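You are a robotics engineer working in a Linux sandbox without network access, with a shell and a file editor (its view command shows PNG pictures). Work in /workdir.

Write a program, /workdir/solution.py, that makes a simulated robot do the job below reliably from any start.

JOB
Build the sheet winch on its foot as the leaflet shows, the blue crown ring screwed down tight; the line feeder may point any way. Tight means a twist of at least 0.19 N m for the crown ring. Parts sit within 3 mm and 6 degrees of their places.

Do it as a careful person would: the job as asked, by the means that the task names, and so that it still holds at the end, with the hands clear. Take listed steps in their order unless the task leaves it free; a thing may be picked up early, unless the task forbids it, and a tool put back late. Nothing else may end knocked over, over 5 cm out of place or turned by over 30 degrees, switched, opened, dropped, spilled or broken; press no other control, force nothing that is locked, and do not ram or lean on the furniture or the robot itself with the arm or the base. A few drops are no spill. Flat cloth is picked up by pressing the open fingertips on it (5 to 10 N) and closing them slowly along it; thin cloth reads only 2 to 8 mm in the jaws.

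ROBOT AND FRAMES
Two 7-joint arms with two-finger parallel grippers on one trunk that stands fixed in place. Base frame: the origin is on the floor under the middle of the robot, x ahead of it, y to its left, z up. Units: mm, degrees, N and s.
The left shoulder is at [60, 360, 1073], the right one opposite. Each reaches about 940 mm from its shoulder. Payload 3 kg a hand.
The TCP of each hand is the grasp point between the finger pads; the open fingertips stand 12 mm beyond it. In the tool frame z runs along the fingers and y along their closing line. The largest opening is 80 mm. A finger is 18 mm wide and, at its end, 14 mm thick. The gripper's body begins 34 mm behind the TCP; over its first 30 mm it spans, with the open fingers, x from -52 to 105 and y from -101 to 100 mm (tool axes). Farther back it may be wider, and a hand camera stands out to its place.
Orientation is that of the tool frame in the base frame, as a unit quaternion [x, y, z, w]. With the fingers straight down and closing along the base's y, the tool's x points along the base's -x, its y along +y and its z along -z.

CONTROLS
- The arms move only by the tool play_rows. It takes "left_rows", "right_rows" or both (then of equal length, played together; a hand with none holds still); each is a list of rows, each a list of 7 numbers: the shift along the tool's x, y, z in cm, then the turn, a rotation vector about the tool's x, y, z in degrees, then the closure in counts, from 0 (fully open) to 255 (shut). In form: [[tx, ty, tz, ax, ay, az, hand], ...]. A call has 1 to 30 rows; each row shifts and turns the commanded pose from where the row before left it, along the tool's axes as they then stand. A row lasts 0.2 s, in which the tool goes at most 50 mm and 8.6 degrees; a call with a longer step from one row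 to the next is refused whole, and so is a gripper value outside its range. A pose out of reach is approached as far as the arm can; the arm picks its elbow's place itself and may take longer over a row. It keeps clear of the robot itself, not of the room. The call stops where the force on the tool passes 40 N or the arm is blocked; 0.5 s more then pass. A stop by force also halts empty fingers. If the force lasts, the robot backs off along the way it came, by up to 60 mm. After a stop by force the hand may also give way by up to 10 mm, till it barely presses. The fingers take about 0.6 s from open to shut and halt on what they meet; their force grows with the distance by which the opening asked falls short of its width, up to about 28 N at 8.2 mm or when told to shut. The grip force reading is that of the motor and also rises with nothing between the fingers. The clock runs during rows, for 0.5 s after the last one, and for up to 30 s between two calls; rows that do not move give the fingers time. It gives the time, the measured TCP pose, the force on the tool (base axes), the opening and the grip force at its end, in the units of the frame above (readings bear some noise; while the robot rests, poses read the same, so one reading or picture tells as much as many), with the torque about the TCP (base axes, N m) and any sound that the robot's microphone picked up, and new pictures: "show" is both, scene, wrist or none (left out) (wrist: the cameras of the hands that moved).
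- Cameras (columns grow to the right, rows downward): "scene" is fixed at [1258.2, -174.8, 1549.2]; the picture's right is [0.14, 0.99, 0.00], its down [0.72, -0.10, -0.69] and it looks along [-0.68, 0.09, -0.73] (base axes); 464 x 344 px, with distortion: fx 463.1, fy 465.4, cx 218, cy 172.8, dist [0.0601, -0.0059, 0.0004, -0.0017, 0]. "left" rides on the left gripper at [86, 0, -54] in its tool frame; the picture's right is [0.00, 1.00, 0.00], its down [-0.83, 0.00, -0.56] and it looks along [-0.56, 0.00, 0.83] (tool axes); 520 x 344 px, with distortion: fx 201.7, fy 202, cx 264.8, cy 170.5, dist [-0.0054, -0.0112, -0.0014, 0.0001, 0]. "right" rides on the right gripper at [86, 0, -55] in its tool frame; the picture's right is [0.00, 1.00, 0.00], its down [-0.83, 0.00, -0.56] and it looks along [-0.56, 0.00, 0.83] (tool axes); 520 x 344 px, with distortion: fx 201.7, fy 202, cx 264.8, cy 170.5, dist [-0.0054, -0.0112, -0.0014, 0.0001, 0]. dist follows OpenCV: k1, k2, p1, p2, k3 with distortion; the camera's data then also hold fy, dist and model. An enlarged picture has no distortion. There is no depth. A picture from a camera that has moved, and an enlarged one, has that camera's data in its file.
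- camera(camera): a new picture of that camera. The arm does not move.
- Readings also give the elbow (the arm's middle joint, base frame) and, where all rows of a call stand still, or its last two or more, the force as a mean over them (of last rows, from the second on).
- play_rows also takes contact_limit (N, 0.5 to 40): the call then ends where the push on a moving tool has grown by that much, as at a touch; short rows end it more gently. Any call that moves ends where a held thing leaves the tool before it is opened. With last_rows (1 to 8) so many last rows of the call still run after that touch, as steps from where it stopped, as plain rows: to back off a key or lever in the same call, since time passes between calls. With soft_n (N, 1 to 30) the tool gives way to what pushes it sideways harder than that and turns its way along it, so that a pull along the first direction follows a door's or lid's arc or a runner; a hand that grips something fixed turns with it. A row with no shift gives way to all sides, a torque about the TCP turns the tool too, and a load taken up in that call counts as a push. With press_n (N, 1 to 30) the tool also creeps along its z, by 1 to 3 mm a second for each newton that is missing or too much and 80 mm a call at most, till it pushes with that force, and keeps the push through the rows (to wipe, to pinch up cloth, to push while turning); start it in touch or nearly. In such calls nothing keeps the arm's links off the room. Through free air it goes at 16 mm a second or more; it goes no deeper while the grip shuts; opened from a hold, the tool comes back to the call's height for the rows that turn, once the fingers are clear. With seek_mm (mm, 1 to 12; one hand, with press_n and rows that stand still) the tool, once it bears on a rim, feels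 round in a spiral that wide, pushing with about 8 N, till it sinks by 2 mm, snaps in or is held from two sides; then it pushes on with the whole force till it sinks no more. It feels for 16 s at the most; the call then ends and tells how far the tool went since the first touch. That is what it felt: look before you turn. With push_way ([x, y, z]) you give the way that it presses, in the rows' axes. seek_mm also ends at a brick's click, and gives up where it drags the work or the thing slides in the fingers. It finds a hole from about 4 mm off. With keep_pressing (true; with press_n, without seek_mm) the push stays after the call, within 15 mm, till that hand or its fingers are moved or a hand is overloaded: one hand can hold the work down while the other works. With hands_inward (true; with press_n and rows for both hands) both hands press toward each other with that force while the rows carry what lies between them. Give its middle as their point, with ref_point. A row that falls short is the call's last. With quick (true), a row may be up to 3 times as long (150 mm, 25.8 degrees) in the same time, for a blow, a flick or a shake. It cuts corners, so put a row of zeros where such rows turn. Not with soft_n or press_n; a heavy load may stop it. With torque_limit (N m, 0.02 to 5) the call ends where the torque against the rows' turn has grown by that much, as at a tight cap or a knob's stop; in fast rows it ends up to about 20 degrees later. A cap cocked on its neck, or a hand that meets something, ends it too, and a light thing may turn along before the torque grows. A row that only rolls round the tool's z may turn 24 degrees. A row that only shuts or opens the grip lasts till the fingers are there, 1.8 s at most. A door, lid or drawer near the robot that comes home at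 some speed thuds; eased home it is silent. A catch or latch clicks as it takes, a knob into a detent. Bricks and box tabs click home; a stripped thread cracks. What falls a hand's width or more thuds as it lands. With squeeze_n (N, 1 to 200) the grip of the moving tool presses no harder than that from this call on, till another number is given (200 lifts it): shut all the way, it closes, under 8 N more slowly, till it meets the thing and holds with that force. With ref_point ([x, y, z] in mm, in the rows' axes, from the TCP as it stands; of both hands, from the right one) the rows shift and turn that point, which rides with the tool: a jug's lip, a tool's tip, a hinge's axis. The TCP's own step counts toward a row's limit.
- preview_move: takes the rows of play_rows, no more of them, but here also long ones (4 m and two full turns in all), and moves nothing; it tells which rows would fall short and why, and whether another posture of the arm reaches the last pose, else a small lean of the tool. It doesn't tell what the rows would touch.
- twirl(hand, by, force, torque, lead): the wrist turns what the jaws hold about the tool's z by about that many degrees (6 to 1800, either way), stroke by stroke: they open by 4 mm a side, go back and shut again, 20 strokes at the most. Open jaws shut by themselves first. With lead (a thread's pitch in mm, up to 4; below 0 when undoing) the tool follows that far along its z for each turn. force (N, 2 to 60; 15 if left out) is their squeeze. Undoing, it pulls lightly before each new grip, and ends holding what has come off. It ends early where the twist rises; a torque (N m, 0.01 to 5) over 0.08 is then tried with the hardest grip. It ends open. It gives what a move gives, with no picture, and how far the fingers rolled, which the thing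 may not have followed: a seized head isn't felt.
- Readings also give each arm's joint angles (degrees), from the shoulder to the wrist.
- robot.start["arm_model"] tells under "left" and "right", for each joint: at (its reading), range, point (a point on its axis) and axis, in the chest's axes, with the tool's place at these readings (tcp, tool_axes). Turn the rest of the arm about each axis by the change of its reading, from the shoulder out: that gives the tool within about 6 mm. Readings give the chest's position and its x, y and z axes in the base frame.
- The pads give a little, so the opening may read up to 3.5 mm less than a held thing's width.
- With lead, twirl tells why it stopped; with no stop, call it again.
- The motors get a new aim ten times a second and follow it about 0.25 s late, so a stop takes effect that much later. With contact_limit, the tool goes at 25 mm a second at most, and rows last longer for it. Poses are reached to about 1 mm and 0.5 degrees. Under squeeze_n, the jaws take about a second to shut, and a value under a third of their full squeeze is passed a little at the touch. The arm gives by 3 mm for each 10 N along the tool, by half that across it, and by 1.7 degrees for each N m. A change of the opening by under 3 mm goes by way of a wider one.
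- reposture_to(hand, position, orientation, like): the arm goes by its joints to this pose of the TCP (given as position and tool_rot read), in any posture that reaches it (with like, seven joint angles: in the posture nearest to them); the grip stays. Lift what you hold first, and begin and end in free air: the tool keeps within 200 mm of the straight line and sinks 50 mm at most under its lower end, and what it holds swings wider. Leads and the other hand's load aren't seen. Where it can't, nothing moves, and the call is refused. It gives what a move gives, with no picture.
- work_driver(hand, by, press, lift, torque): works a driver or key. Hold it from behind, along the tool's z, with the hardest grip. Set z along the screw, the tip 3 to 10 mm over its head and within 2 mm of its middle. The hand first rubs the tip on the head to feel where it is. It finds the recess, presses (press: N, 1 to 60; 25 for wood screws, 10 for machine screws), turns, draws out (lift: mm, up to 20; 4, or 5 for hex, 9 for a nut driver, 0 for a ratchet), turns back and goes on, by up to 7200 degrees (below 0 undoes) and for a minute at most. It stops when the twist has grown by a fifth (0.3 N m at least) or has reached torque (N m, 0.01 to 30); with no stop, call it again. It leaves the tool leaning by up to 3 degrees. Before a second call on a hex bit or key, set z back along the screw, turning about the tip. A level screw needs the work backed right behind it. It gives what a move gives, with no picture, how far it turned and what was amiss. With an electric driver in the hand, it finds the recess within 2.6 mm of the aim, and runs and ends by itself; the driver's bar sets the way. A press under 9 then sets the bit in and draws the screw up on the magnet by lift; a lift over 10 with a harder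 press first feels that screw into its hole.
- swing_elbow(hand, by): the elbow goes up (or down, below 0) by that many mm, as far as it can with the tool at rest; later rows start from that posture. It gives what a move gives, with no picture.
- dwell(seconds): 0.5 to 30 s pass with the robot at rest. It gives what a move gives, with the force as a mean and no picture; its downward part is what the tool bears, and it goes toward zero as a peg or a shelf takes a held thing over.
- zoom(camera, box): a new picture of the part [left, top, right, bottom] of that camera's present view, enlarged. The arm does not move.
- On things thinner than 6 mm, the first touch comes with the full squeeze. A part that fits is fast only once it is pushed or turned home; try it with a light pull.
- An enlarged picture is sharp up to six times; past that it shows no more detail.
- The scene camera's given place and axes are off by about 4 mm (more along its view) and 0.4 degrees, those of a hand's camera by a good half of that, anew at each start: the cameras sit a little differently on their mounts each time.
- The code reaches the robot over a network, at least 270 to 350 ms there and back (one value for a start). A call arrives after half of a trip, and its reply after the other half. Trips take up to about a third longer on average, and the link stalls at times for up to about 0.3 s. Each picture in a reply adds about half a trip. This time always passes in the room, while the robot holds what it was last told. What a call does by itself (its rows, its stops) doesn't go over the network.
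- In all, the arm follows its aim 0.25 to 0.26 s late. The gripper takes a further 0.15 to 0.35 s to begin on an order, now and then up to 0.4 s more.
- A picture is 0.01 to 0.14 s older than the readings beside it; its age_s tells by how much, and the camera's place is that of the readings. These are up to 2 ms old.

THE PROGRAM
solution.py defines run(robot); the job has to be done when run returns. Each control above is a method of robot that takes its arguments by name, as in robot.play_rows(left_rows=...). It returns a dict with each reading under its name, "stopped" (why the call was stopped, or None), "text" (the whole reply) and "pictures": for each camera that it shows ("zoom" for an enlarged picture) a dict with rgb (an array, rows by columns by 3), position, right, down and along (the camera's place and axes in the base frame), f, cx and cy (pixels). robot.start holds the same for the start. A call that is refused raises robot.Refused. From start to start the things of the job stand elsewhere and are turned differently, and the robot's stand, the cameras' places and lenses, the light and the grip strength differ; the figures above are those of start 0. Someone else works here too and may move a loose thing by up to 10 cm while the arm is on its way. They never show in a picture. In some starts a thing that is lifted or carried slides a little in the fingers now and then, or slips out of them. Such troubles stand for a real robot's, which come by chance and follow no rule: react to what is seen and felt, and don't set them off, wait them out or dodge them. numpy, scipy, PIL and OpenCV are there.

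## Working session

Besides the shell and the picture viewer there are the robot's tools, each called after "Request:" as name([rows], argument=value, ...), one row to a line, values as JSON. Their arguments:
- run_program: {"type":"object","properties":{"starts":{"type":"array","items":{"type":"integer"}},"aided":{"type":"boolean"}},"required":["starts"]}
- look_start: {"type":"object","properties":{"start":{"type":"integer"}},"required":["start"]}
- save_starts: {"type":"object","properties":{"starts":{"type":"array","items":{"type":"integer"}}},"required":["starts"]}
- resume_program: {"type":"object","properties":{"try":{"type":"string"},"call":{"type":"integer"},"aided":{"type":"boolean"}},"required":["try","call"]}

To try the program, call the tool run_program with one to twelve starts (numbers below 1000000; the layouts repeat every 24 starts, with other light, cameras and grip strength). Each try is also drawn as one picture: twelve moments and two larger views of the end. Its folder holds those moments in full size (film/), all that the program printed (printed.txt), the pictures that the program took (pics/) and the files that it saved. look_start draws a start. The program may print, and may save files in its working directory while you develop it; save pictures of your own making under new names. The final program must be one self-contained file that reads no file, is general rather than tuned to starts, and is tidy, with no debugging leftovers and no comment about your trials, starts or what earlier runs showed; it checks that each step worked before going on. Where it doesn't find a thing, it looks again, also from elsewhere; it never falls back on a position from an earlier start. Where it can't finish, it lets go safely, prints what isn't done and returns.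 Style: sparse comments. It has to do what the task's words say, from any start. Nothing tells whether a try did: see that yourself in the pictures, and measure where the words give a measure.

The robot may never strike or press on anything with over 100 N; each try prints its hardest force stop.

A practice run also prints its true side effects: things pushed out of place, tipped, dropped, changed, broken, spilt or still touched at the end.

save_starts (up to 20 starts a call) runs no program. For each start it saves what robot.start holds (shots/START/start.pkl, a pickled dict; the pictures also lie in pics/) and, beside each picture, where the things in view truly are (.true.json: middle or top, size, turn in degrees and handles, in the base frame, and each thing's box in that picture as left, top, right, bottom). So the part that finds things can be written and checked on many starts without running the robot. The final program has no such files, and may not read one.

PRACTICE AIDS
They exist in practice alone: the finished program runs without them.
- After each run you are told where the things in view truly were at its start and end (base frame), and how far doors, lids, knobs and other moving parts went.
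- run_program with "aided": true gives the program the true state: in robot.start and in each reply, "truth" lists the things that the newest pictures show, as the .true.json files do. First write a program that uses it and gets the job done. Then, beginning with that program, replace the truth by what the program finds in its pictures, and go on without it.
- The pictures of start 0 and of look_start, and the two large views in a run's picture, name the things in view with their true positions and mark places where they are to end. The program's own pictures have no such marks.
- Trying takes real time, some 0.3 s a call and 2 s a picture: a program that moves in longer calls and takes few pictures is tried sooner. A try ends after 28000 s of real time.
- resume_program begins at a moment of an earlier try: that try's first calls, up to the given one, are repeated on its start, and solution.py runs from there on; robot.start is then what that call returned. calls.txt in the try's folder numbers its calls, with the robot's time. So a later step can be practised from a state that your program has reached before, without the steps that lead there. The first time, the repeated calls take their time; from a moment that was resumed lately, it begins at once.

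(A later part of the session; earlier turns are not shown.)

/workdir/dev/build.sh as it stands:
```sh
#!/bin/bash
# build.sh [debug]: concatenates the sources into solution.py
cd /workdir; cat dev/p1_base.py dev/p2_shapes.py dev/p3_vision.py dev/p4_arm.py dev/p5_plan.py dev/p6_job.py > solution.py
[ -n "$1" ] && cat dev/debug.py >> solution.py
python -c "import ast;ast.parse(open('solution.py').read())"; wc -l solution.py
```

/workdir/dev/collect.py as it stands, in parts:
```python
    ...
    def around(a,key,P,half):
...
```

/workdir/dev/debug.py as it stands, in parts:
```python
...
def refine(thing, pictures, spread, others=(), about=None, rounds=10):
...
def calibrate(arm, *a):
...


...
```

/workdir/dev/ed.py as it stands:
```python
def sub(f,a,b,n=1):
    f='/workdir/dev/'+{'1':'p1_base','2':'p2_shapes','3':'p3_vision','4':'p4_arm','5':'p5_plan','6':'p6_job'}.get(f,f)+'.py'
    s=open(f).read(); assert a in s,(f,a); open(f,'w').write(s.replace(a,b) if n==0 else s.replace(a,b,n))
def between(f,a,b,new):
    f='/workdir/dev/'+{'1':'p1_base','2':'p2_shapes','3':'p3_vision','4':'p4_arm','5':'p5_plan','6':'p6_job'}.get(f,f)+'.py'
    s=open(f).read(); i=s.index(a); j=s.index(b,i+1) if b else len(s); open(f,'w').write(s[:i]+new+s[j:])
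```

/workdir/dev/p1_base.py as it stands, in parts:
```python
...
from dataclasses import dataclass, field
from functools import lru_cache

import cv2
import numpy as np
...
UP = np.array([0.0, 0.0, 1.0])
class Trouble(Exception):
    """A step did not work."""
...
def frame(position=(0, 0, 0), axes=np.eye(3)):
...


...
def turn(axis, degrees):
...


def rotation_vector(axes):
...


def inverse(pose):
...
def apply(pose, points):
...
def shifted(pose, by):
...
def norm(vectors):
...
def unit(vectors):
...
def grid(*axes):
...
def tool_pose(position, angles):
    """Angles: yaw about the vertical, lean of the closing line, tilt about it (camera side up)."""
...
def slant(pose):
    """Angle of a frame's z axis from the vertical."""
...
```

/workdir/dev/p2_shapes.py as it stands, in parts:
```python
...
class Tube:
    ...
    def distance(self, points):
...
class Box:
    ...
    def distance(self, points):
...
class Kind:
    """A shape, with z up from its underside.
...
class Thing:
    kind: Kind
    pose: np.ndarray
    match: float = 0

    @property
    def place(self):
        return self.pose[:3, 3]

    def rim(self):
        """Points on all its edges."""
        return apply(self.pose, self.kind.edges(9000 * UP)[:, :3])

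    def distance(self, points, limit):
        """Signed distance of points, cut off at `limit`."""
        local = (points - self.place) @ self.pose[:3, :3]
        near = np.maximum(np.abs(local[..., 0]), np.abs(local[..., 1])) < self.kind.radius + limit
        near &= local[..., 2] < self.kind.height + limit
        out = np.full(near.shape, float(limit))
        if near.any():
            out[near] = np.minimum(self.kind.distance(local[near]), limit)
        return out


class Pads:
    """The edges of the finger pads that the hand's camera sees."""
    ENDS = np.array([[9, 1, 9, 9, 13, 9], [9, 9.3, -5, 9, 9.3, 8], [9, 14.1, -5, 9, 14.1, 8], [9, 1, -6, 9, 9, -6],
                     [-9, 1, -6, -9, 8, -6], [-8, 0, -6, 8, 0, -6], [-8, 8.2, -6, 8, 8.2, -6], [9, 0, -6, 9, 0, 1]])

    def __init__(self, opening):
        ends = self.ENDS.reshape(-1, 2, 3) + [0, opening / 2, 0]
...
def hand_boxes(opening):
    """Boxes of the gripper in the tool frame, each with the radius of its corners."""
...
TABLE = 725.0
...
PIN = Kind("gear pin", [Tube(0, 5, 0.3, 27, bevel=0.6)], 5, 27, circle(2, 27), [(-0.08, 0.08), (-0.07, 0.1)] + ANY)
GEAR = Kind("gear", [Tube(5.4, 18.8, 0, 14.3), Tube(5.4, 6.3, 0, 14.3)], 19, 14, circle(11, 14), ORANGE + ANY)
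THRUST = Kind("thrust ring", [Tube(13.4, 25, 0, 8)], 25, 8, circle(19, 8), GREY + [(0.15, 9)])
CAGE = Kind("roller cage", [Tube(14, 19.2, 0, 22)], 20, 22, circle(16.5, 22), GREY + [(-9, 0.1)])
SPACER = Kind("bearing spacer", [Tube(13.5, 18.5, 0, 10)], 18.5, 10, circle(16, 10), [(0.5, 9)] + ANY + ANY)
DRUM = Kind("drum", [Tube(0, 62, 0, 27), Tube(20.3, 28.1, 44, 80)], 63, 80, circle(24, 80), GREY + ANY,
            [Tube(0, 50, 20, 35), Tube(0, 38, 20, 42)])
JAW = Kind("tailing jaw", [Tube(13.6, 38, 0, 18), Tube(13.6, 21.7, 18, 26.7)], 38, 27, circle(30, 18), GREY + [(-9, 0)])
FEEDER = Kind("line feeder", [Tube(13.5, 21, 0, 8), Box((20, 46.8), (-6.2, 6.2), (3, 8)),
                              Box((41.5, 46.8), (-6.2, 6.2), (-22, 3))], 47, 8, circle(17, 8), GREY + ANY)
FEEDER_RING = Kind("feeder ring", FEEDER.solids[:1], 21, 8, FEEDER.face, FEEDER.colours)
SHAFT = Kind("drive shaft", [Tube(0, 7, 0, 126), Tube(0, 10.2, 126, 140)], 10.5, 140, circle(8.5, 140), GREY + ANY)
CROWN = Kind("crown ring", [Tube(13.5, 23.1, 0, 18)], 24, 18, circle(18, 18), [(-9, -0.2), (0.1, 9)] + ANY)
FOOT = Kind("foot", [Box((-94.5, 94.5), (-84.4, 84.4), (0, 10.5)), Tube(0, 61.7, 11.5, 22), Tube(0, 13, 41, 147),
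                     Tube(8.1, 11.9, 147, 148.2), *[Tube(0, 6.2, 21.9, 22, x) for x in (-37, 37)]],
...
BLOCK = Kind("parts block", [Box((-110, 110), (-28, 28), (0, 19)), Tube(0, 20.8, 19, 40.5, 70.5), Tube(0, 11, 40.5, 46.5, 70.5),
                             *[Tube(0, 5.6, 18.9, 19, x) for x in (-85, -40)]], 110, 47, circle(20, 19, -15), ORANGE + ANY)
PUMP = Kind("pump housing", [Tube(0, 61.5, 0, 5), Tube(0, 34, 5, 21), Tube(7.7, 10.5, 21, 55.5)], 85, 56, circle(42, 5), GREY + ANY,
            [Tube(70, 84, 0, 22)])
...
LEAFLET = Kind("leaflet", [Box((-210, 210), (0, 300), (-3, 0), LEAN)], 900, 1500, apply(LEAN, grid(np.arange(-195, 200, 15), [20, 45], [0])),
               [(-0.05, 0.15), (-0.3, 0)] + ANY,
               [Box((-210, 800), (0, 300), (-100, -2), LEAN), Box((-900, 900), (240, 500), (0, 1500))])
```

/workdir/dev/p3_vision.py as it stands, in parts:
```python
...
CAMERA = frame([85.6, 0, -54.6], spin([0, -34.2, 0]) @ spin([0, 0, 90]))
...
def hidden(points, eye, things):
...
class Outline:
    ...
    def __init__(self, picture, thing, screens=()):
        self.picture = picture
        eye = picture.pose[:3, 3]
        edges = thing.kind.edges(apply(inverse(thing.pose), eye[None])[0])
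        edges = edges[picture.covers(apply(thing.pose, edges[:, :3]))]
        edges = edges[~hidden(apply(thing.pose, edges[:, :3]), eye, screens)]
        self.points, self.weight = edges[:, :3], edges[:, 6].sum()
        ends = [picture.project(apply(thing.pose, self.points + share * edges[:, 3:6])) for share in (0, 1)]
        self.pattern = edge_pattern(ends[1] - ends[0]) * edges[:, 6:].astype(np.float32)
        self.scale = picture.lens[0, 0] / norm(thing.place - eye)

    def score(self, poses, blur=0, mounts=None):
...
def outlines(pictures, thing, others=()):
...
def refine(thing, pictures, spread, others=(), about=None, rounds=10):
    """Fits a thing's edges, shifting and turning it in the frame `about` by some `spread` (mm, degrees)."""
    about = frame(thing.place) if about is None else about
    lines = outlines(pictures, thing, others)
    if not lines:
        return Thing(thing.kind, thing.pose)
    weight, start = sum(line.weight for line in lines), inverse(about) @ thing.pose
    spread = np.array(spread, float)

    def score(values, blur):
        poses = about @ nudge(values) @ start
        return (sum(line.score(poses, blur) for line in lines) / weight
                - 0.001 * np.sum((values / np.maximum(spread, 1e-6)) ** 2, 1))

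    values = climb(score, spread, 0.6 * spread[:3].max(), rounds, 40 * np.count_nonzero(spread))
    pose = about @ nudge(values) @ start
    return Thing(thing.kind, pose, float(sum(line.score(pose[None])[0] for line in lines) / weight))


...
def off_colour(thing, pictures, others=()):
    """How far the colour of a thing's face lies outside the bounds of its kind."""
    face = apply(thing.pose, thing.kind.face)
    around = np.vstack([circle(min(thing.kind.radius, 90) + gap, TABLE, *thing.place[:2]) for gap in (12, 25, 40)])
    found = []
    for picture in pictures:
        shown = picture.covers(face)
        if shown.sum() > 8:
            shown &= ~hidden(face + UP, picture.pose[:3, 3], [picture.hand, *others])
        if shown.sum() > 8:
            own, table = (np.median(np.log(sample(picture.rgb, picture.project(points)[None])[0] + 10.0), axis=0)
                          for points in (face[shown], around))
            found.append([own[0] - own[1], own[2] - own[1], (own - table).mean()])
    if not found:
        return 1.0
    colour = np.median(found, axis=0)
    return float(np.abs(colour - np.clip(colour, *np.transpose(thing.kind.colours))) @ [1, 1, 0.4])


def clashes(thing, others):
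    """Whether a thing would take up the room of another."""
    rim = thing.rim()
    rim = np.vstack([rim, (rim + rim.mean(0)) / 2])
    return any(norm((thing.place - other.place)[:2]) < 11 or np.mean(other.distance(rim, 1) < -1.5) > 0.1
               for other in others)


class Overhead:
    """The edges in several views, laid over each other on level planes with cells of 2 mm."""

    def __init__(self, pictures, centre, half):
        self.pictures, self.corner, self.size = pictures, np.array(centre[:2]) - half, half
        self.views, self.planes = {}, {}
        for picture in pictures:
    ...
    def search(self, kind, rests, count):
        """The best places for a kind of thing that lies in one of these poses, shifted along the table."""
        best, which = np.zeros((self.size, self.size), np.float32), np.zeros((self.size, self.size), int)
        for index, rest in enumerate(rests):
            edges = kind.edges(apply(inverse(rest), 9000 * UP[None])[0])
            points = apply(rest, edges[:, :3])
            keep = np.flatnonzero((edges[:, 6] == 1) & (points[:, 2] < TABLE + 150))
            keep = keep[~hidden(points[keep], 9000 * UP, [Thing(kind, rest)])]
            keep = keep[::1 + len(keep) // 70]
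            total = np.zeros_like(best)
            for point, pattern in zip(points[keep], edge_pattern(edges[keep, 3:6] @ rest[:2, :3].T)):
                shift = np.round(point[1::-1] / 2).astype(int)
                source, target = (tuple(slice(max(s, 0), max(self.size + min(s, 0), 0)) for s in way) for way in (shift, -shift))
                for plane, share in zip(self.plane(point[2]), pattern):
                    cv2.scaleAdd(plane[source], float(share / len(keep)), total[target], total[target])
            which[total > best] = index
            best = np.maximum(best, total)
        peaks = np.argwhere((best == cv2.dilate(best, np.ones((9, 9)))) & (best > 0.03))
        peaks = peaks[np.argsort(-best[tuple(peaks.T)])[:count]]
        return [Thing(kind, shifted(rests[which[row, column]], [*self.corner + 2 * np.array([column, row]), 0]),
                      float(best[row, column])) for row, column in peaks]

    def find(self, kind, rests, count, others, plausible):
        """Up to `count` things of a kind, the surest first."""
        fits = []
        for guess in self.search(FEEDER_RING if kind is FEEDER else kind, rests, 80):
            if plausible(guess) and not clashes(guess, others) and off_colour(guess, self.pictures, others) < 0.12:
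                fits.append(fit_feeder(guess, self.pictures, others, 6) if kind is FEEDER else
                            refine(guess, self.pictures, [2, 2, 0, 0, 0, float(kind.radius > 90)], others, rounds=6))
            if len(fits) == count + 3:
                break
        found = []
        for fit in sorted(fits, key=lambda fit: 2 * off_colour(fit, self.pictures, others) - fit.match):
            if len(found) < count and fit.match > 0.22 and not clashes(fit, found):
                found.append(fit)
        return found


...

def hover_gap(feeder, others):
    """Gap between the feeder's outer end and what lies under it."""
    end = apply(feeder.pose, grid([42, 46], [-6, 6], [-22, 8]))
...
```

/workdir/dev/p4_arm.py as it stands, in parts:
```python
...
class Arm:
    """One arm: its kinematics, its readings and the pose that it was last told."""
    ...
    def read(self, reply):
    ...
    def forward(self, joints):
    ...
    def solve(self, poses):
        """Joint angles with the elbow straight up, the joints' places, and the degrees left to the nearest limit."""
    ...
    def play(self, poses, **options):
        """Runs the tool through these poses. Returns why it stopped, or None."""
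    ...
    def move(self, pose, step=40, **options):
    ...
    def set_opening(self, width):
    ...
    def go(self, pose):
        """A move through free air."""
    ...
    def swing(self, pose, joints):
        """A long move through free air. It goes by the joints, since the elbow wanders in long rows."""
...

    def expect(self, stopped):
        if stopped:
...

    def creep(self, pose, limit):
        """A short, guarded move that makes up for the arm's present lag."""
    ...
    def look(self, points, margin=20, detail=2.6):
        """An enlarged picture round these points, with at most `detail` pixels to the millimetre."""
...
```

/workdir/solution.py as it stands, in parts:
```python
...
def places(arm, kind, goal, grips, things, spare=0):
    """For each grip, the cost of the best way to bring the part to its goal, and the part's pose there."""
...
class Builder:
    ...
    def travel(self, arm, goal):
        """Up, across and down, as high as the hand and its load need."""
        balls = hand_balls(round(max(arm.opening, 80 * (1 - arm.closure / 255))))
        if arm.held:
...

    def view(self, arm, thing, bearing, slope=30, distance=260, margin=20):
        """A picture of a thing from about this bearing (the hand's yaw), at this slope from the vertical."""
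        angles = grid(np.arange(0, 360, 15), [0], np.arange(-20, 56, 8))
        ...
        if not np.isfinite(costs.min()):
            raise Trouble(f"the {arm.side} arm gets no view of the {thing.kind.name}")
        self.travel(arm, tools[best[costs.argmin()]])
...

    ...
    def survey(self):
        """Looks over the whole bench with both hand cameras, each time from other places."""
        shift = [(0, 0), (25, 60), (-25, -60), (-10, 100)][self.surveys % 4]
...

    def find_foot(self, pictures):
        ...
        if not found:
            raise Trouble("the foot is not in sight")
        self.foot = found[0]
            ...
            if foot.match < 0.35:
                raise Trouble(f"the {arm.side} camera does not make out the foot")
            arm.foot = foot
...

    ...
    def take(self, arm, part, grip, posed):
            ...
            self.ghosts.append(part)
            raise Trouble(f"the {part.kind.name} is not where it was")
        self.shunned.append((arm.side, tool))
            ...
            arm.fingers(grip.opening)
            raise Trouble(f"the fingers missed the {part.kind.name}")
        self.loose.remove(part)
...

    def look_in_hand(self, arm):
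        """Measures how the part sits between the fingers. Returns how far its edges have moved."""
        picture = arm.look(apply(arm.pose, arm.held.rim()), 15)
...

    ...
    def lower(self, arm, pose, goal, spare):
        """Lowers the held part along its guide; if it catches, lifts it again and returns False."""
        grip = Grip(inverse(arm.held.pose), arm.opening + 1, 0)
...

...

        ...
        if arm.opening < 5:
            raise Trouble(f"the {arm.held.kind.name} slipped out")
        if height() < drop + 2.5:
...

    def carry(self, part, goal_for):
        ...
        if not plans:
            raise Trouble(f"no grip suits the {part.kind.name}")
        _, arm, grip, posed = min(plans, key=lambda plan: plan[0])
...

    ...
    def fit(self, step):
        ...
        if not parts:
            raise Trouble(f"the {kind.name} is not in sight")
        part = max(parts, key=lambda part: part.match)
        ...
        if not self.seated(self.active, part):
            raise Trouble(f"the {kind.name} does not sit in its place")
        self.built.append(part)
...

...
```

```bash
cd /workdir; mkdir -p dev/old; cp dev/p*.py dev/old/; cat > /tmp/e1.py <<'EOF'
exec(open('/workdir/dev/ed.py').read())
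sub('2','''    def rim(self):
        """Points on all its edges."""
        return apply(self.pose, self.kind.edges(9000 * UP)[:, :3])
''','''    @property
    def lying(self):
        return abs(self.pose[2, 2]) < 0.6

    @property
    def centre(self):
        rim = self.rim()
        return (rim.max(0) + rim.min(0)) / 2

    def rim(self):
        """Points on all its edges."""
        return apply(self.pose, self.edges(self.place + 9000 * UP)[:, :3])

    def edges(self, eye):
        """Rows of middle, direction and weight, in its own frame."""
        edges = self.kind.edges(apply(inverse(self.pose), eye[None])[0])
        return np.c_[edges[:, :6], np.ones(len(edges))] if self.lying and self.kind in PARTS else edges

    def face(self):
        """Points where it shows its colour."""
        if self.lying and self.kind in PARTS and self.kind is not FEEDER:
            axis = np.outer(np.linspace(0.15, 0.85, 12), self.kind.height * UP)
            return apply(self.pose, axis) + 0.6 * self.kind.radius * UP
        return apply(self.pose, self.kind.face)
''')
sub('2','''FOOT = Kind("foot"''','''PARTS = (DRUM, JAW, CROWN, SPACER, THRUST, GEAR, FEEDER, CAGE, SHAFT, PIN)
REVERSIBLE = (CROWN, SPACER, THRUST, GEAR, CAGE, PIN)
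FOOT = Kind("foot"''')
s=open('/workdir/dev/p2_shapes.py').read().rstrip('\n')+'''
# Heights of the bench, the foot's plate, the parts block and the foot's flange.
LEVELS = np.array([0, 10.5, 19, 22])


def overturn(kind):
    return frame(kind.height * UP) @ turn("x", 180.0)


def side_pitch(kind):
    return 88.5 if kind is SHAFT else 90


def standing(yaws=(0,)):
    return frame(TABLE * UP) @ turn("z", np.array(yaws, float))


def laid(kind, pitch, yaws, lifts=(0,), spun=0):
    """Poses of a part that is spun about its axis, pitched and yawed, over the origin and `lifts` above the bench."""
    pose = turn("y", float(pitch)) @ turn("z", float(spun))
    rim = Thing(kind, pose).rim()
    pose = shifted(pose, -np.r_[(rim.max(0) + rim.min(0))[:2] / 2, rim[:, 2].min()])
    return np.array([frame((TABLE + lift) * UP) @ turn("z", yaw) @ pose for yaw, lift in grid(yaws, lifts)])
'''
open('/workdir/dev/p2_shapes.py','w').write(s)

sub('3','edges = thing.kind.edges(apply(inverse(thing.pose), eye[None])[0])','edges = thing.edges(eye)')
sub('3','about = frame(thing.place) if about is None else about','about = frame(thing.centre) if about is None else about')
sub('3','face = apply(thing.pose, thing.kind.face)','face = thing.face()')
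sub('3','edges = kind.edges(apply(inverse(rest), 9000 * UP[None])[0])','edges = Thing(kind, rest).edges(9000 * UP)')
sub('3','''    return any(norm((thing.place - other.place)[:2]) < 11 or np.mean(other.distance(rim, 1) < -1.5) > 0.1
               for other in others)
''','''    return any(norm((thing.place - other.place)[:2]) < 11 or np.mean(other.distance(rim, 1) < -1.5) > 0.1
               for other in others)


def supported(thing, others):
    """Whether a thing lies flat on the bench or else touches another."""
    rim = thing.rim()
    flat = rim[:, 2].min() < TABLE + 2 and abs((slant(thing.pose) + 45) % 90 - 45) < 5
    return flat or any(other.distance(rim, 9).min() < 4 for other in others)
''')
between('3','    def find(self, kind, rests','def hover_gap','''    def find(self, kind, rests, count, others, plausible=lambda guess: True):
        """Up to `count` fits for a kind of thing, the surest first."""
        guesses = []
        for group in rests:
            found = (guess for guess in self.search(FEEDER_RING if group is RING_RESTS else kind, group, 80)
                     if plausible(guess) and not clashes(guess, others)
                     and (kind is FEEDER or supported(guess, others)) and off_colour(guess, self.pictures, others) < 0.12)
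            guesses += islice(found, count)
        fits = [fit_feeder(guess, self.pictures, others, 6) if kind is FEEDER else
                refine(guess, self.pictures, [2, 2, 0, 0, 0, yaw_spread(guess)], others, rounds=6) for guess in guesses]
        found = []
        for fit in sorted(fits, key=lambda fit: 2 * off_colour(fit, self.pictures, others) - fit.match):
            if len(found) < count and fit.match > 0.2 and not clashes(fit, found):
                found.append(fit)
        return found


def yaw_spread(thing):
    if thing.kind in PARTS and slant(thing.pose) < 1:
        return 0
    return min(100 / norm(thing.rim() - thing.centre).max(), 6)


def circling(count):
    return np.arange(count) * 360 / count


RING_RESTS = np.concatenate([laid(FEEDER_RING, pitch, circling(count), np.arange(0, 42 - pitch / 2, 6))
                             for pitch, count in ((0, 1), (20, 8), (36, 12))])


def rests_of(kind, upset):
    """Groups of poses in which a part may lie; an `upset` one may have fallen anywhere."""
    if kind is FEEDER:
        steep = [laid(kind, 90, circling(36), LEVELS[:2], spun) for spun in (0, -71.4, 71.4)]
        return [RING_RESTS] + [np.concatenate(steep)] * upset
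    if not upset:
        return [standing()]
    tipped = [laid(kind, pitch, circling(12), np.arange(0, 24, 5.5)) for pitch in (14, 28, 45)]
    return [standing(), np.concatenate([laid(kind, 0, [0], np.r_[LEVELS[1:], 8, 14, 27, 36]), *tipped]),
            laid(kind, side_pitch(kind), circling(120 if kind is SHAFT else 24), LEVELS)]


def fit_round(guess, pictures, others):
    """Fits a round part in any pose, but prefers one that is flat or on its side on a level face."""
    kind = guess.kind
    free = guess
    for share in (1, 0.4):
        free = refine(free, pictures, share * np.r_[2, 2, 3, np.full(3, min(200 / kind.height, 7))], others)
    axis = free.pose[:3, 2] * (np.sign(free.pose[2, 2]) if kind in REVERSIBLE else 1)
    yaw, pitch = np.degrees([np.arctan2(axis[1], axis[0]), np.arccos(np.clip(axis[2], -1, 1))])
    lift = free.rim()[:, 2].min() - TABLE
    level = LEVELS[np.abs(LEVELS - lift).argmin()]
    free, flat = (Thing(kind, shifted(laid(kind, angle, [yaw], [z])[0], free.centre * [1, 1, 0]), free.match)
                  for angle, z in ((pitch, max(lift, 0)), (side_pitch(kind) * (pitch > 45), level)))
    flat = refine(flat, pictures, [1.5, 1.5, 0, 0, 0, yaw_spread(flat) / 2], others)
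    return flat if flat.match > free.match - 0.06 else free


def fit_feeder(guess, pictures, others, rounds=10):
    """Fits the feeder's ring, then finds the arm and the leg that belong to it, either way up."""
    ring = guess.pose if guess.pose[2, 2] > 0 else guess.pose @ overturn(FEEDER)
    ring = refine(Thing(FEEDER_RING, ring), pictures, [2, 2, 3, 7, 7, 7 * guess.lying], others, rounds=rounds)
    bar = Kind("bar", FEEDER.solids[1:2], 47, 8)
    starts = [guess.pose] if guess.lying else []
    for face in (np.eye(4), overturn(FEEDER)):
        poses = ring.pose @ turn("z", circling(60)) @ face
        scores = np.zeros(len(poses))
        for first in range(0, len(poses), 5):
            for line in outlines(pictures, Thing(bar, poses[first + 2]), [ring]):
                scores[first:first + 5] += line.score(poses[first:first + 5], 1)
        starts.append(poses[scores.argmax()])
    fits = [refine(Thing(FEEDER, pose), pictures, [1, 1, 1, 3, 3, 4], others, frame(pose[:3, 3]), rounds) for pose in starts]
    return max(fits, key=lambda fit: fit.match - 0.01 * min(abs(hover_gap(fit, others)), 10))


''')
sub('1','from functools import lru_cache\n','from functools import lru_cache\nfrom itertools import islice\n')
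EOF
python /tmp/e1.py
cat > dev/p5_plan.py <<'EOF'


# ---------------------------------------------------------------- planning

@dataclass(eq=False)
class Grip:
    """The tool's pose in a part's frame, the part's width there, and the room between it and the open fingers."""
    tool: np.ndarray
    width: float
    cost: float = 0
    play: float = 10

    @property
    def opening(self):
        return self.width + self.play


def pinch(tilt, floor, ahead=0):
    """Tool pose with the pads on the z axis and the fingers' lowest corner at the height `floor`."""
    cos, sin = np.cos(np.radians(tilt)), np.sin(np.radians(tilt))
    return tool_pose([7 * sin + ahead * cos, 0, floor + 12 * cos + 9 * abs(sin)], [0, 0, tilt])


def round_grips(width, floor, tilts=(-15, 0, 10, 20, 30, 40), ahead=0):
    return [Grip(pinch(tilt, floor, ahead), width, 0.08 * abs(tilt - 5)) for tilt in tilts]


def side_grips(kind, width, heights):
    """Grips across a part on its side, at these heights along its axis. The tilted ones can stand it up."""
    grips = []
    for height in heights:
        lying = inverse(frame([height, 0, width / 2]) @ turn("y", -90.0))
        grips += [Grip(lying @ turn("z", yaw) @ pinch(tilt, max(width / 2 - 9, 1)), width, 3)
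                  for yaw, tilt in ((0.0, -32), (0.0, -27), (0.0, 0), (180.0, 0), (180.0, 44), (180.0, 50))]
    if kind is not SHAFT:
        lying = inverse(frame([kind.height / 2, 0, width / 2]) @ turn("y", -90.0))
        grips += [Grip(lying @ turn("z", 90.0) @ pinch(0, max(width / 2 - 9, 1.5), ahead), kind.height, 8) for ahead in (-6, 0, 6)]
    return grips


def feeder_grips():
    over = overturn(FEEDER)
    grips = []
    for tilt, side in grid(np.arange(-60, 61, 10), [0, 180]):
        cost = 0.08 * abs(tilt)
        grips += [Grip(face @ turn("z", side + spun) @ pinch(tilt, floor), 42, cost + abs(spun) / 30 + (floor > 0))
                  for face in (np.eye(4), over) for spun, floor in grid(np.arange(-54, 55, 18), [-2, 2])]
        grips += [Grip(face @ frame([x, 0, 0]) @ turn("z", side) @ pinch(tilt, floor), 12.4, cost + 5)
                  for face, x, floor in ((np.eye(4), 37, -2), (over, 38, 2), (over, 43, 14))]
    return grips


GRIPS = {PIN: round_grips(10, 12.5, ahead=4), GEAR: round_grips(37, 2.5, ahead=4), THRUST: round_grips(50, 2),
         CAGE: round_grips(39.5, 6), SPACER: round_grips(37, 2), JAW: round_grips(44, 19.5),
         DRUM: round_grips(56.5, 56, (0, 15, 30, 40, 50)), SHAFT: round_grips(21, 128),
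         CROWN: round_grips(47.5, 4), FEEDER: feeder_grips()}
SIDE_GRIPS = {PIN: side_grips(PIN, 10, (16, 20)), SHAFT: side_grips(SHAFT, 14, (85, 105)),
              **{kind: side_grips(kind, GRIPS[kind][0].width, [kind.height / 2 + 3]) for kind in (GEAR, THRUST, CAGE, SPACER, CROWN)}}
FINE_SPINS = turn("z", circling(120))
SPINS = FINE_SPINS[::4]


@lru_cache
def hand_balls(opening):
    return np.vstack([box.balls(radius) + [0, 0, 0, 2 * (i < 5)] for i, (box, radius) in enumerate(hand_boxes(opening))])


def gaps(centres, radii, things, limit):
    """For each row of balls, the least gap to these things, cut off at `limit`."""
    least = np.full(len(centres), float(limit))
    for thing in things:
        least = np.minimum(least, (thing.distance(centres, limit + radii.max()) - radii).min(1))
    return least


def hand_gaps(tools, opening, things, limit):
    balls = hand_balls(round(opening))
    return gaps(apply(tools, balls[:, :3]), balls[:, 3], things, limit)


def raised(poses, height):
    return shifted(poses, np.maximum(height - poses[..., 2, 3], 0)[..., None] * UP)


def reach_costs(arm, tools, things):
    """Grows as the arm nears a joint's limit; infinite where it cannot stand."""
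    _, pivots, room = arm.solve(tools)
    shares = np.array([0, 0.15, 0.35, 0.6])[:, None]
    centres = np.concatenate([apply(tools, -235 * UP[None]), pivots[:, 5:6] + shares * (pivots[:, 3:4] - pivots[:, 5:6])], 1)
    clear = gaps(centres, np.full(5, 60), things, 20) > 8
    clear &= centres[..., 2].min(1) > TABLE + 85
    return np.where(clear & (room > 4), 0.25 * np.maximum(25 - room, 0), np.inf)


def stand_costs(arm, poses, grips, things, lifts=0):
    """For each pose of a part and each grip, the cost of coming down to it and rising from it."""
    tools = shifted(poses[:, None] @ np.array([grip.tool for grip in grips]), np.multiply.outer(lifts, UP)).reshape(-1, 4, 4)
    openings = np.tile([grip.opening for grip in grips], len(poses))
    costs = np.where(tools[:, 2, 2] < -0.4, 0.01 * np.abs(arm.angles(tools)[:, 0] - arm.angles(arm.aim)[0]), np.inf)
    for opening in np.unique(openings):
        balls, rows = hand_balls(round(opening)), np.flatnonzero((openings == opening) & np.isfinite(costs))
        for batch in np.array_split(rows, 1 + len(rows) // 400) if len(rows) else ():
            lowest = (apply(tools[batch], balls[:, :3])[..., 2] - balls[:, 3]).min(1)
            gap = hand_gaps(tools[batch], opening, things, 12)
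            costs[batch] += np.where((gap > 0.9) & (lowest > TABLE + 0.9), 0.8 * (12 - gap) + 12 / np.maximum(gap, 1), np.inf)
    for stands in (tools, raised(tools, 990)):
        rows = np.flatnonzero(np.isfinite(costs))
        if len(rows):
            costs[rows] += reach_costs(arm, stands[rows], things)
    return costs.reshape(len(poses), -1)


@dataclass
class Goal:
    """Where a part is to go: its poses, any of which will do, and how far above them its guide begins."""
    poses: np.ndarray
    entry: float = 0
    post: Thing = None

    def drop(self, grip):
        """How far above its seat the part must be let go, for the hand to stay clear of the post."""
        if self.post is None:
            return 0
        drops = np.arange(self.entry, -2, -2).clip(0)
        clear = hand_gaps(shifted(self.poses[0] @ grip.tool, drops[:, None] * UP), grip.opening, [self.post], 9) > 2.5
        return drops[max(np.cumprod(clear).sum() - 1, 0)]

    def costs(self, arm, kind, grips, things):
        """The cost for each of the poses and each grip, and for each grip the height at which it lets go."""
        drops = np.array([self.drop(grip) for grip in grips], float)
        costs = stand_costs(arm, self.poses, grips, things, drops)
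        for extra in (15, 30):
            stuck = np.flatnonzero(np.isinf(costs).all(0) & (drops + 7 <= self.entry))
            if len(stuck):
                drops[stuck] += 3
                costs[:, stuck] = extra + stand_costs(arm, self.poses, [grips[i] for i in stuck], things, drops[stuck])
        return costs + drops * (0.25 if kind is DRUM else 0.02), drops


@dataclass(eq=False)
class Pick:
    """A way to take a part; `pose` is the part's pose with the spin that suits the grip."""
    arm: Arm
    grip: Grip
    pose: np.ndarray
    cost: float

    @property
    def tool(self):
        return self.pose @ self.grip.tool


def picks(arm, part, things, tried):
    """The ways in which an arm can take a part. Those like the ones `tried` cost more."""
    kind = part.kind
    poses = part.pose[None] if kind is FEEDER else part.pose @ (SPINS[::15] if part.lying else FINE_SPINS[::2])
    if kind in REVERSIBLE and part.lying:
        poses = np.concatenate([poses, poses @ overturn(kind)])
    grips = SIDE_GRIPS.get(kind, GRIPS[kind]) if part.lying else GRIPS[kind]
    grips = grips + [Grip(grip.tool, grip.width, grip.cost + 8, 5) for grip in grips]
    costs = stand_costs(arm, poses, grips, things)
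    for earlier in tried:
        tools = poses[:, None] @ np.array([grip.tool for grip in grips])
        costs += 10 * (earlier.arm is arm) * (np.abs(tools - earlier.tool)[..., :3, :3].max((2, 3)) < 0.4)
    found = [Pick(arm, grip, pose, cost + grip.cost) for grip, cost, pose in zip(grips, costs.min(0), poses[costs.argmin(0)])
             if np.isfinite(cost) and hand_gaps(grip.tool[None], grip.opening, [Thing(kind, np.eye(4))], 5)[0] > 1.5]
    return [pick for pick in found if not any(other.grip.tool is pick.grip.tool and other.cost < pick.cost for other in found)]


def routes(options, kind, goal_for, things):
    """For each arm and each pose of its goal, the best pick that gets a part there: (cost, pick, pose), best first."""
    found = []
    for arm in dict.fromkeys(pick.arm for pick in options):
        own, goal = [pick for pick in options if pick.arm is arm], goal_for(arm)
        costs = goal.costs(arm, kind, [pick.grip for pick in own], things)[0] + [pick.cost for pick in own]
        found += [(row.min(), own[row.argmin()], pose) for row, pose in zip(costs, goal.poses) if np.isfinite(row.min())]
    return sorted(found, key=lambda route: route[0])


def rests_aside(kind):
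    """Groups of poses in which a part can be set down, the handiest first."""
    yaws = circling(18)
    if kind is FEEDER:
        return [laid(kind, pitch, yaws) for pitch in (-19.5, 90, 180)]
    return [standing(yaws)] * (kind is not SHAFT) + [laid(kind, -side_pitch(kind), yaws)] * (kind in SIDE_GRIPS)


def covers(upper, lower):
    """Whether one thing is in the way of lifting another."""
    return upper.distance(lower.rim() + np.arange(6, 50, 3)[:, None, None] * UP, 1).min() < -1.5
EOF
cat > dev/p6_job.py <<'EOF'


# ---------------------------------------------------------------- the job

POST = Kind("post", [Tube(0, 13, 0, 148.2)], 13, 149)
POST_TOP, CROWN_HOME, LEAD, TWIST = 148.2, 141, 1.5, 0.3
# Each part with its seat in the foot's frame: the offset from the post and the height of its underside.
STEPS = [(PIN, -37, 12), (PIN, 37, 12), (GEAR, -37, 22), (GEAR, 37, 22), (THRUST, 0, 41), (CAGE, 0, 49),
         (SPACER, 0, 71), (CAGE, 0, 81), (DRUM, 0, 24), (JAW, 0, 104), (FEEDER, 0, 131), (SHAFT, 0, 22),
         (CROWN, 0, 145)]


class Builder:
    def __init__(self, robot):
        self.robot = robot
        self.arms = [Arm(robot, "right"), Arm(robot, "left")]
        self.active = self.arms[0]
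        self.foot = self.bench = None
        self.around, self.loose, self.built, self.tried = [], [], [], []
        self.surveys = 0
        self.tight = False

    def things(self, but=None):
        return [thing for thing in (self.foot, *self.around, *self.loose, *self.built) if thing and thing is not but]

    def other(self, arm):
        return self.arms[arm is self.arms[0]]

    # -------- moving

    def park(self, arm):
        pose = tool_pose([360, -350 * arm.sign, 1290], [0, 0, 0])
        if norm(arm.aim[:3, 3] - pose[:3, 3]) > 10:
            self.travel(arm, pose)

    def use(self, arm):
        self.park(self.other(arm))
        self.active = arm

    def travel(self, arm, goal):
        """Up, across and down, as high as the hand and its load need."""
        balls = hand_balls(round(max(arm.opening, 80 * (1 - arm.closure / 255))))
        if arm.held:
            balls = np.vstack([balls, np.pad(arm.held.rim(), ((0, 0), (0, 1)))])
        ways = []
        for height in range(900, 1250, 25):
            corners = raised(np.array([arm.aim, goal]), height)
            joints, _, room = arm.solve(corners)
            first = joints[0] + arm.joints - arm.solve(arm.aim[None])[0][0]
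            centres = apply(arm.forward(np.linspace(first, joints[1], 50))[0], balls[:, :3])
            gap = min(gaps(centres, balls[:, 3], self.things(), 25).min(), centres[..., 2].min() - TABLE - 70)
            ways.append((gap - 100 * (room.min() < 0), corners, joints[1]))
            if ways[-1][0] >= 25:
                break
        _, corners, joints = max(ways, key=lambda way: way[0])
        arm.go(corners[0])
        arm.swing(corners[1], joints)
        arm.go(goal)

    def view(self, arm, thing, bearing, slope=30, distance=260, margin=20):
        """A picture of a thing from about this bearing (the hand's yaw), at this slope from the vertical."""
        angles = grid(circling(24), [0], np.arange(-20, 56, 8))
        tools = tool_pose(np.zeros(3), angles)
        cameras, things = tools @ CAMERA, self.things(thing)
        tools = raised(shifted(tools, thing.centre - distance * cameras[:, :3, 2] - cameras[:, :3, 3]), 925)
        costs = np.abs((angles[:, 0] - bearing + 180) % 360 - 180) / 15 + np.abs(180 - slant(cameras) - slope) / 4
        costs += reach_costs(arm, tools, things) + np.where(hand_gaps(tools, 80, things, 30) > 20, 0, np.inf)
        best = np.argsort(costs)[:25]
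        costs = costs[best] + [25 * hidden(thing.face() + UP, (tool @ CAMERA)[:3, 3], things).mean() for tool in tools[best]]
        if not np.isfinite(costs.min()):
            raise Trouble(f"the {arm.side} arm gets no view of the {thing.kind.name}")
        self.travel(arm, tools[best[costs.argmin()]])
        return arm.look(thing.rim(), margin)

    # -------- finding

    def survey(self):
        """Looks over the whole bench with both hand cameras, each time from other places."""
        shift = [(0, 0), (25, 60), (-25, -60), (-10, 100)][self.surveys % 4]
        self.surveys += 1
        pictures = []
        for arm in (self.active, self.other(self.active)):
            self.use(arm)
            arm.set_opening(80)
            for x, yaw, tilt in ((450, 0, 22), (780, 180 * arm.sign, 32)):
                tool = tool_pose(np.zeros(3), [yaw, 0, tilt])
                eye = [x + shift[0], -arm.sign * (140 + shift[1]), 1170]
                self.travel(arm, shifted(tool, eye - (tool @ CAMERA)[:3, 3]))
                pictures += [arm.picture([left, top, left + 200, top + 132]) for left in (65, 255) for top in (0, 112)]
        if not all(arm.foot for arm in self.arms):
            self.find_foot(pictures)
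        overhead = Overhead(pictures, self.foot.place, 540)
        self.loose = []
        self.find_surroundings(overhead)
        for kind in PARTS:
            self.find_parts(overhead, kind)
        if self.bench is None:
            rims = np.vstack([thing.rim() for thing in self.things()])
            self.bench = cv2.convexHull(rims[rims[:, 2] < TABLE + 5, :2].astype(np.float32))

    def find_foot(self, pictures):
        """Finds the foot, and measures it closely with each hand camera, which it also serves to calibrate."""
        found = Overhead(pictures, (650, 0), 520).find(FOOT, [standing(np.arange(0, 180, 3))], 4, [])
        if not found:
            raise Trouble("the foot is not in sight")
        self.foot = found[0]
        for arm in (self.active, self.other(self.active)):
            self.use(arm)
            views, fingers = [], []
            for bearing, slope, opening in ((0, 38, 80), (70, 30, 50), (130, 22, 24), (195, 5, 80)):
                arm.set_opening(opening)
                views.append(self.view(arm, self.foot, bearing * arm.sign, slope, 380, 0))
                if opening < 80:
                    arm.fingers(opening)
                    fingers.append(arm.look(apply(arm.pose, Pads(opening).lines[:, :3]), 8, 6))
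            foot = calibrate(arm, self.foot, views, fingers)
            if foot.match < 0.35:
                raise Trouble(f"the {arm.side} camera does not make out the foot")
            arm.foot = foot
        self.foot = self.active.foot

    def find_surroundings(self, overhead):
        def plausible(guess):
            return guess.kind is not LEAFLET or -400 < apply(inverse(guess.pose), self.foot.place[None])[0, 1] < -100

        yaw = rotation_vector(self.foot.pose[:3, :3])[2]
        earlier, self.around = self.around, []
        for kind, yaws in ((LEAFLET, yaw + grid([0, 180], np.arange(-12, 13, 1.5)).sum(1)), (BLOCK, circling(120))):
            found = overhead.find(kind, [standing(yaws)], 4, self.things(), plausible)[:1]
            self.around += found or [thing for thing in earlier if thing.kind is kind]
        if len(self.around) < 2:
            raise Trouble("the leaflet or the parts block is not in sight")
        self.around += overhead.find(PUMP, [standing()], 4, self.things(), lambda guess: norm(guess.place - self.foot.place) > 300)[:1]

    def find_parts(self, overhead, kind):
        """Adds the loose parts of a kind. All that is not plain to see gets a close look."""
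        wanted = [step[0] for step in STEPS[len(self.built):]]
        count, again = wanted.count(kind), self.surveys > 1
        if not count:
            return
        if kind is SHAFT:
            shaft = Thing(SHAFT, self.around[1].pose @ frame([10, 0, 4]))
            guesses = [refine(shaft, overhead.pictures, [1, 1, 0, 0, 0, 0], self.things(), rounds=6)]
        else:
            guesses = overhead.find(kind, rests_of(kind, False), count + 3, self.things())
        sure = [guess for guess in guesses[:count] if guess.match > 0.36 and kind is not FEEDER and not (again and kind is wanted[0])]
        self.loose += sure
        if len(sure) < count and again:
            guesses = guesses[:kind is SHAFT] + overhead.find(kind, rests_of(kind, True), count + 3, self.things())
        studied = []
        for guess in guesses:
            if len(sure) + sum(part.match > 0.42 for part in studied) < count and (kind is SHAFT or not clashes(guess, sure + studied)):
                studied += filter(None, [self.study(guess)])
        self.loose += sorted(studied, key=lambda part: -part.match)[:count - len(sure)]

    def study(self, guess):
        """Close views from three sides give a part's whole pose, or None if it is not there."""
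        arm = min(self.arms, key=lambda arm: norm(arm.shoulder - guess.place) - 100 * (arm is self.active))
        self.use(arm)
        arm.set_opening(80)
        views = [self.view(arm, guess, bearing * arm.sign, 28, 260, 30) for bearing in (20, 110, 200)]
        others = self.things()
        if guess.kind is SHAFT and not guess.lying:
            seen = refine(guess, views, [1.5, 1.5, 0, 0, 0, 0], others)
        else:
            seen = (fit_feeder if guess.kind is FEEDER else fit_round)(guess, views, others)
        return seen if seen.match > 0.25 and off_colour(seen, views, others) < 0.15 else None

    # -------- handling

    def take(self, part, pick):
        arm, grip, others = pick.arm, pick.grip, self.things(part)
        self.use(arm)
        self.tried.append(pick)
        posed, tool = Thing(part.kind, pick.pose), pick.tool
        way = unit(UP - tool[2, 1] * tool[:3, 1])
        depth = np.clip((posed.rim() @ way).max() - tool[:3, 3] @ way + 14, 10, 45)
        arm.fingers(grip.opening)
        self.travel(arm, shifted(tool, (depth + 22) * way))
        picture = arm.look(posed.rim())
        spread = [2, 2, 0.7, 1.5, 1.5, 1.5] if part.kind is FEEDER else [2, 2, 0, 0, 0, yaw_spread(posed) / 3]
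        seen = refine(posed, [picture], spread, others)
        if seen.match < 0.2 or off_colour(seen, [picture], others) > 0.2:
            raise Trouble(f"the {part.kind.name} is not where it was")
        tool = seen.pose @ grip.tool
        for gap in (depth + 4, 5, 0):
            if arm.creep(shifted(tool, gap * way), 6) and (gap or norm((arm.pose - tool)[:3, 3]) > 2.5):
                raise Trouble(f"the fingers met something on their way to the {part.kind.name}")
        arm.expect(arm.fingers(0))
        if abs(arm.opening + 1 - grip.width) > 3:
            arm.fingers(grip.opening)
            raise Trouble(f"the fingers missed the {part.kind.name}")
        self.loose.remove(part)
        held = inverse(arm.pose) @ seen.pose
        arm.held = Thing(part.kind, shifted(held, [0, inverse(grip.tool)[1, 3] - held[1, 3], 0]))
        arm.expect(arm.move(shifted(arm.aim, 30 * way), 8))

    def look_in_hand(self, arm):
        """Measures how the part sits between the fingers. Returns how far its edges have moved."""
        picture = arm.look(apply(arm.pose, arm.held.rim()), 15)
        before = Thing(arm.held.kind, picture.tool @ arm.held.pose)
        pivot = frame(apply(picture.tool, 5 * UP[None])[0]) @ turn("z", arm.angles(arm.pose)[0])
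        seen = refine(before, [picture], [0, 0.3, 2, 1, 3, float(before.kind is FEEDER)], self.things(), pivot, 14)
        if seen.match < 0.3:
            for pitch in np.arange(-40.0, 41, 10):
                start = Thing(before.kind, pivot @ turn("y", pitch) @ inverse(pivot) @ before.pose)
                other = refine(start, [picture], [1, 0.3, 3, 1, 4, 0], self.things(), pivot)
                if other.match > max(seen.match, 0.36):
                    seen = other
        if seen.match < 0.15:
            return np.inf
        arm.held = Thing(seen.kind, inverse(picture.tool) @ seen.pose)
        return norm(apply(seen.pose @ inverse(before.pose), before.rim()) - before.rim()).max()

    def hover(self, arm, goal):
        """Brings the held part over its goal. Returns the pose that it is to get, and the height at which to let go."""
        for _ in range(3):
            costs, (drop,) = goal.costs(arm, arm.held.kind, [arm.grip()], self.things())
            if np.isinf(costs).all():
                raise Trouble(f"the {arm.held.kind.name} cannot reach its place as it is held")
            pose = goal.poses[costs.argmin()]
            over = shifted(pose @ arm.grip().tool, (goal.entry + 18) * UP)
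            if norm((over - arm.pose)[:3, 3]) > 15 or np.abs(over - arm.pose)[:3, :3].max() > 0.15:
                self.travel(arm, over)
            if self.look_in_hand(arm) < 4:
                return pose, drop
        raise Trouble(f"the {arm.held.kind.name} is not as it was between the fingers")

    def release(self, arm):
        arm.held = None
        arm.expect(arm.fingers(arm.opening + 10))
        arm.go(shifted(arm.aim, 40 * UP))

    def lower(self, arm, pose, entry, drop):
        """Lowers the held part along its guide; if it catches, lifts it again and returns False."""
        tool, aim = pose @ arm.grip().tool, drop or -2.5

        def height():
            return (arm.pose @ arm.held.pose)[2, 3] - pose[2, 3]

        stopped = (arm.creep(shifted(tool, (entry + 9) * UP), 6) or arm.creep(shifted(tool, (entry + 3) * UP), 6)
                   or arm.creep(shifted(tool, aim * UP), 8))
        if stopped and arm.opening > 5 and max(entry - 4, drop + 3) < height() < entry + 4:
            arm.play([arm.aim] * 3, press_n=9, seek_mm=4, push_way=(-UP @ arm.pose[:3, :3]).tolist())
            if drop + 2 < height() < entry - 3:
                arm.creep(shifted(arm.pose, (aim - height()) * UP), 8)
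        if arm.opening < 5:
            raise Trouble(f"the {arm.held.kind.name} slipped out")
        if height() < drop + 2.5:
            return True
        arm.expect(arm.move(shifted(arm.pose, (entry + 18 - height()) * UP), 8))
        return False

    def insert(self, arm, goal):
        for _ in range(3):
            pose, drop = self.hover(arm, goal)
            if self.lower(arm, pose, goal.entry, drop):
                self.release(arm)
                return pose
        raise Trouble(f"the {arm.held.kind.name} does not go into its place")

    def set_down(self, arm, pose):
        """Lowers the held part over this pose until it touches, and lets go."""
        tool = pose @ arm.grip().tool
        if not arm.creep(shifted(tool, 6 * UP), 4):
            arm.creep(shifted(tool, -6 * UP), 3)
        self.release(arm)

    def free_spots(self, rests, part):
        """These poses of a part, moved to the roomiest spots of bare bench near the foot."""
        spots = apply(self.foot.pose, grid(np.arange(-280, 281, 10), np.arange(-280, 281, 10), [0]))
        room = np.min([[cv2.pointPolygonTest(self.bench, tuple(spot[:2]), True) + 10 for spot in spots],
                       *(thing.distance(spots + 5 * UP, 90) for thing in self.things(part))], axis=0)
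        room -= norm(Thing(part.kind, rests[0]).rim()[:, :2]).max()
        room -= 0.02 * norm(spots - self.foot.place)
        poses = []
        while len(poses) < 4 * len(rests) and room.max() > 3:
            spot = spots[room.argmax()]
            room[norm(spots - spot) < 70] = 0
            poses.extend(shifted(rests, spot * [1, 1, 0]))
        return np.array(poses)

    def options(self, part, but=None):
        return [pick for arm in self.arms for pick in picks(arm, part, self.things(but or part), self.tried)]

    def set_aside(self, part, onward=lambda moved: True):
        """Moves a part to bare bench, if it can to a pose from which there is a way `onward`."""
        options, plans = self.options(part), []
        for rests in rests_aside(part.kind):
            goal = Goal(self.free_spots(rests, part))
            found = routes(options, part.kind, lambda arm: goal, self.things(part)) if len(goal.poses) else []
            plans += [(goal, pick, pose) for _, pick, pose in found[:18:2]]
        if not plans:
            return False
        goal, pick, pose = next((plan for plan in plans if onward(Thing(part.kind, plan[2]))), plans[0])
        self.take(part, pick)
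        near = np.abs(goal.poses - pose).max((1, 2)) < 0.6
        pose, _ = self.hover(pick.arm, Goal(goal.poses[near] if near.any() else pose[None]))
        self.set_down(pick.arm, pose)
        seen = self.study(Thing(part.kind, pose))
        if not seen:
            raise Trouble(f"the {part.kind.name} is not where it was set down")
        self.loose.append(seen)
        return True

    # -------- building

    def seat(self, arm):
        """The goal of the next part, as this arm sees the foot."""
        kind, x, z = STEPS[len(self.built)]
        poses = arm.foot.pose @ frame([x, 0, z]) @ (FINE_SPINS if x else SPINS)
        return Goal(poses, {PIN: 22, GEAR: 39}.get(kind, POST_TOP) - z, None if x else Thing(POST, arm.foot.pose))

    def seated(self, part, but=None):
        """Looks whether a part sits in this pose, from other sides too if it does not seem so."""
        arm, others = self.active, self.things(but)
        bearing = arm.angles(arm.aim)[0]
        for side in (0, 100, -100):
            picture = self.view(arm, part, bearing + side, 45, 220)
            seen = refine(part, [picture], [0.25, 0.25, 2, 0, 0, 3 * (part.kind is FEEDER)], others, part.pose)
            if seen.match > 0.25 and abs(seen.place[2] - part.place[2]) < 2.5 and off_colour(seen, [picture], others) < 0.2:
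                return True
        return False

    def advance(self):
        """Fits the next part, or else moves what stands in the way of that."""
        kind = STEPS[len(self.built)][0]
        parts = [thing for thing in self.loose if thing.kind is kind]
        if not parts:
            for feeder in self.loose:
                if feeder.kind is FEEDER and self.surveys > 1 and not self.tried and self.set_aside(feeder):
                    break
            raise Trouble(f"the {kind.name} is not in sight")
        for thing in self.loose:
            on_foot = norm((thing.rim() - self.foot.place)[:, :2]).min() < 72
            on_part = any(covers(thing, part) and not covers(part, thing) for part in parts if part is not thing)
            if (on_part or on_foot and thing not in parts) and self.set_aside(thing):
                return
        plans = [(*route, part) for part in parts for route in routes(self.options(part), kind, self.seat, self.things(part))[:1]]
        if not plans:
            return self.make_way(parts[0])
        _, pick, _, part = min(plans, key=lambda plan: plan[0])
        self.take(part, pick)
        part = Thing(kind, self.insert(pick.arm, self.seat(pick.arm)))
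        if not self.seated(part):
            raise Trouble(f"the {kind.name} does not sit in its place")
        self.built.append(part)
        self.tried.clear()

    def make_way(self, part):
        """Lays a part so that it can be taken to its seat, or else moves its nearest neighbour."""
        if not self.set_aside(part, lambda moved: routes(self.options(moved, part), part.kind, self.seat, self.things(part))):
            gaps_to = {thing: thing.distance(part.rim(), 99).min() for thing in self.loose if thing is not part}
            if not any(gaps_to[thing] < 80 and self.set_aside(thing) for thing in sorted(gaps_to, key=gaps_to.get)):
                raise Trouble(f"no grip suits the {part.kind.name}")

    def twirl(self, height, **options):
        """Turns the crown ring, which sits at this height on the post. Returns the robot's reply."""
        grip = GRIPS[CROWN][1]
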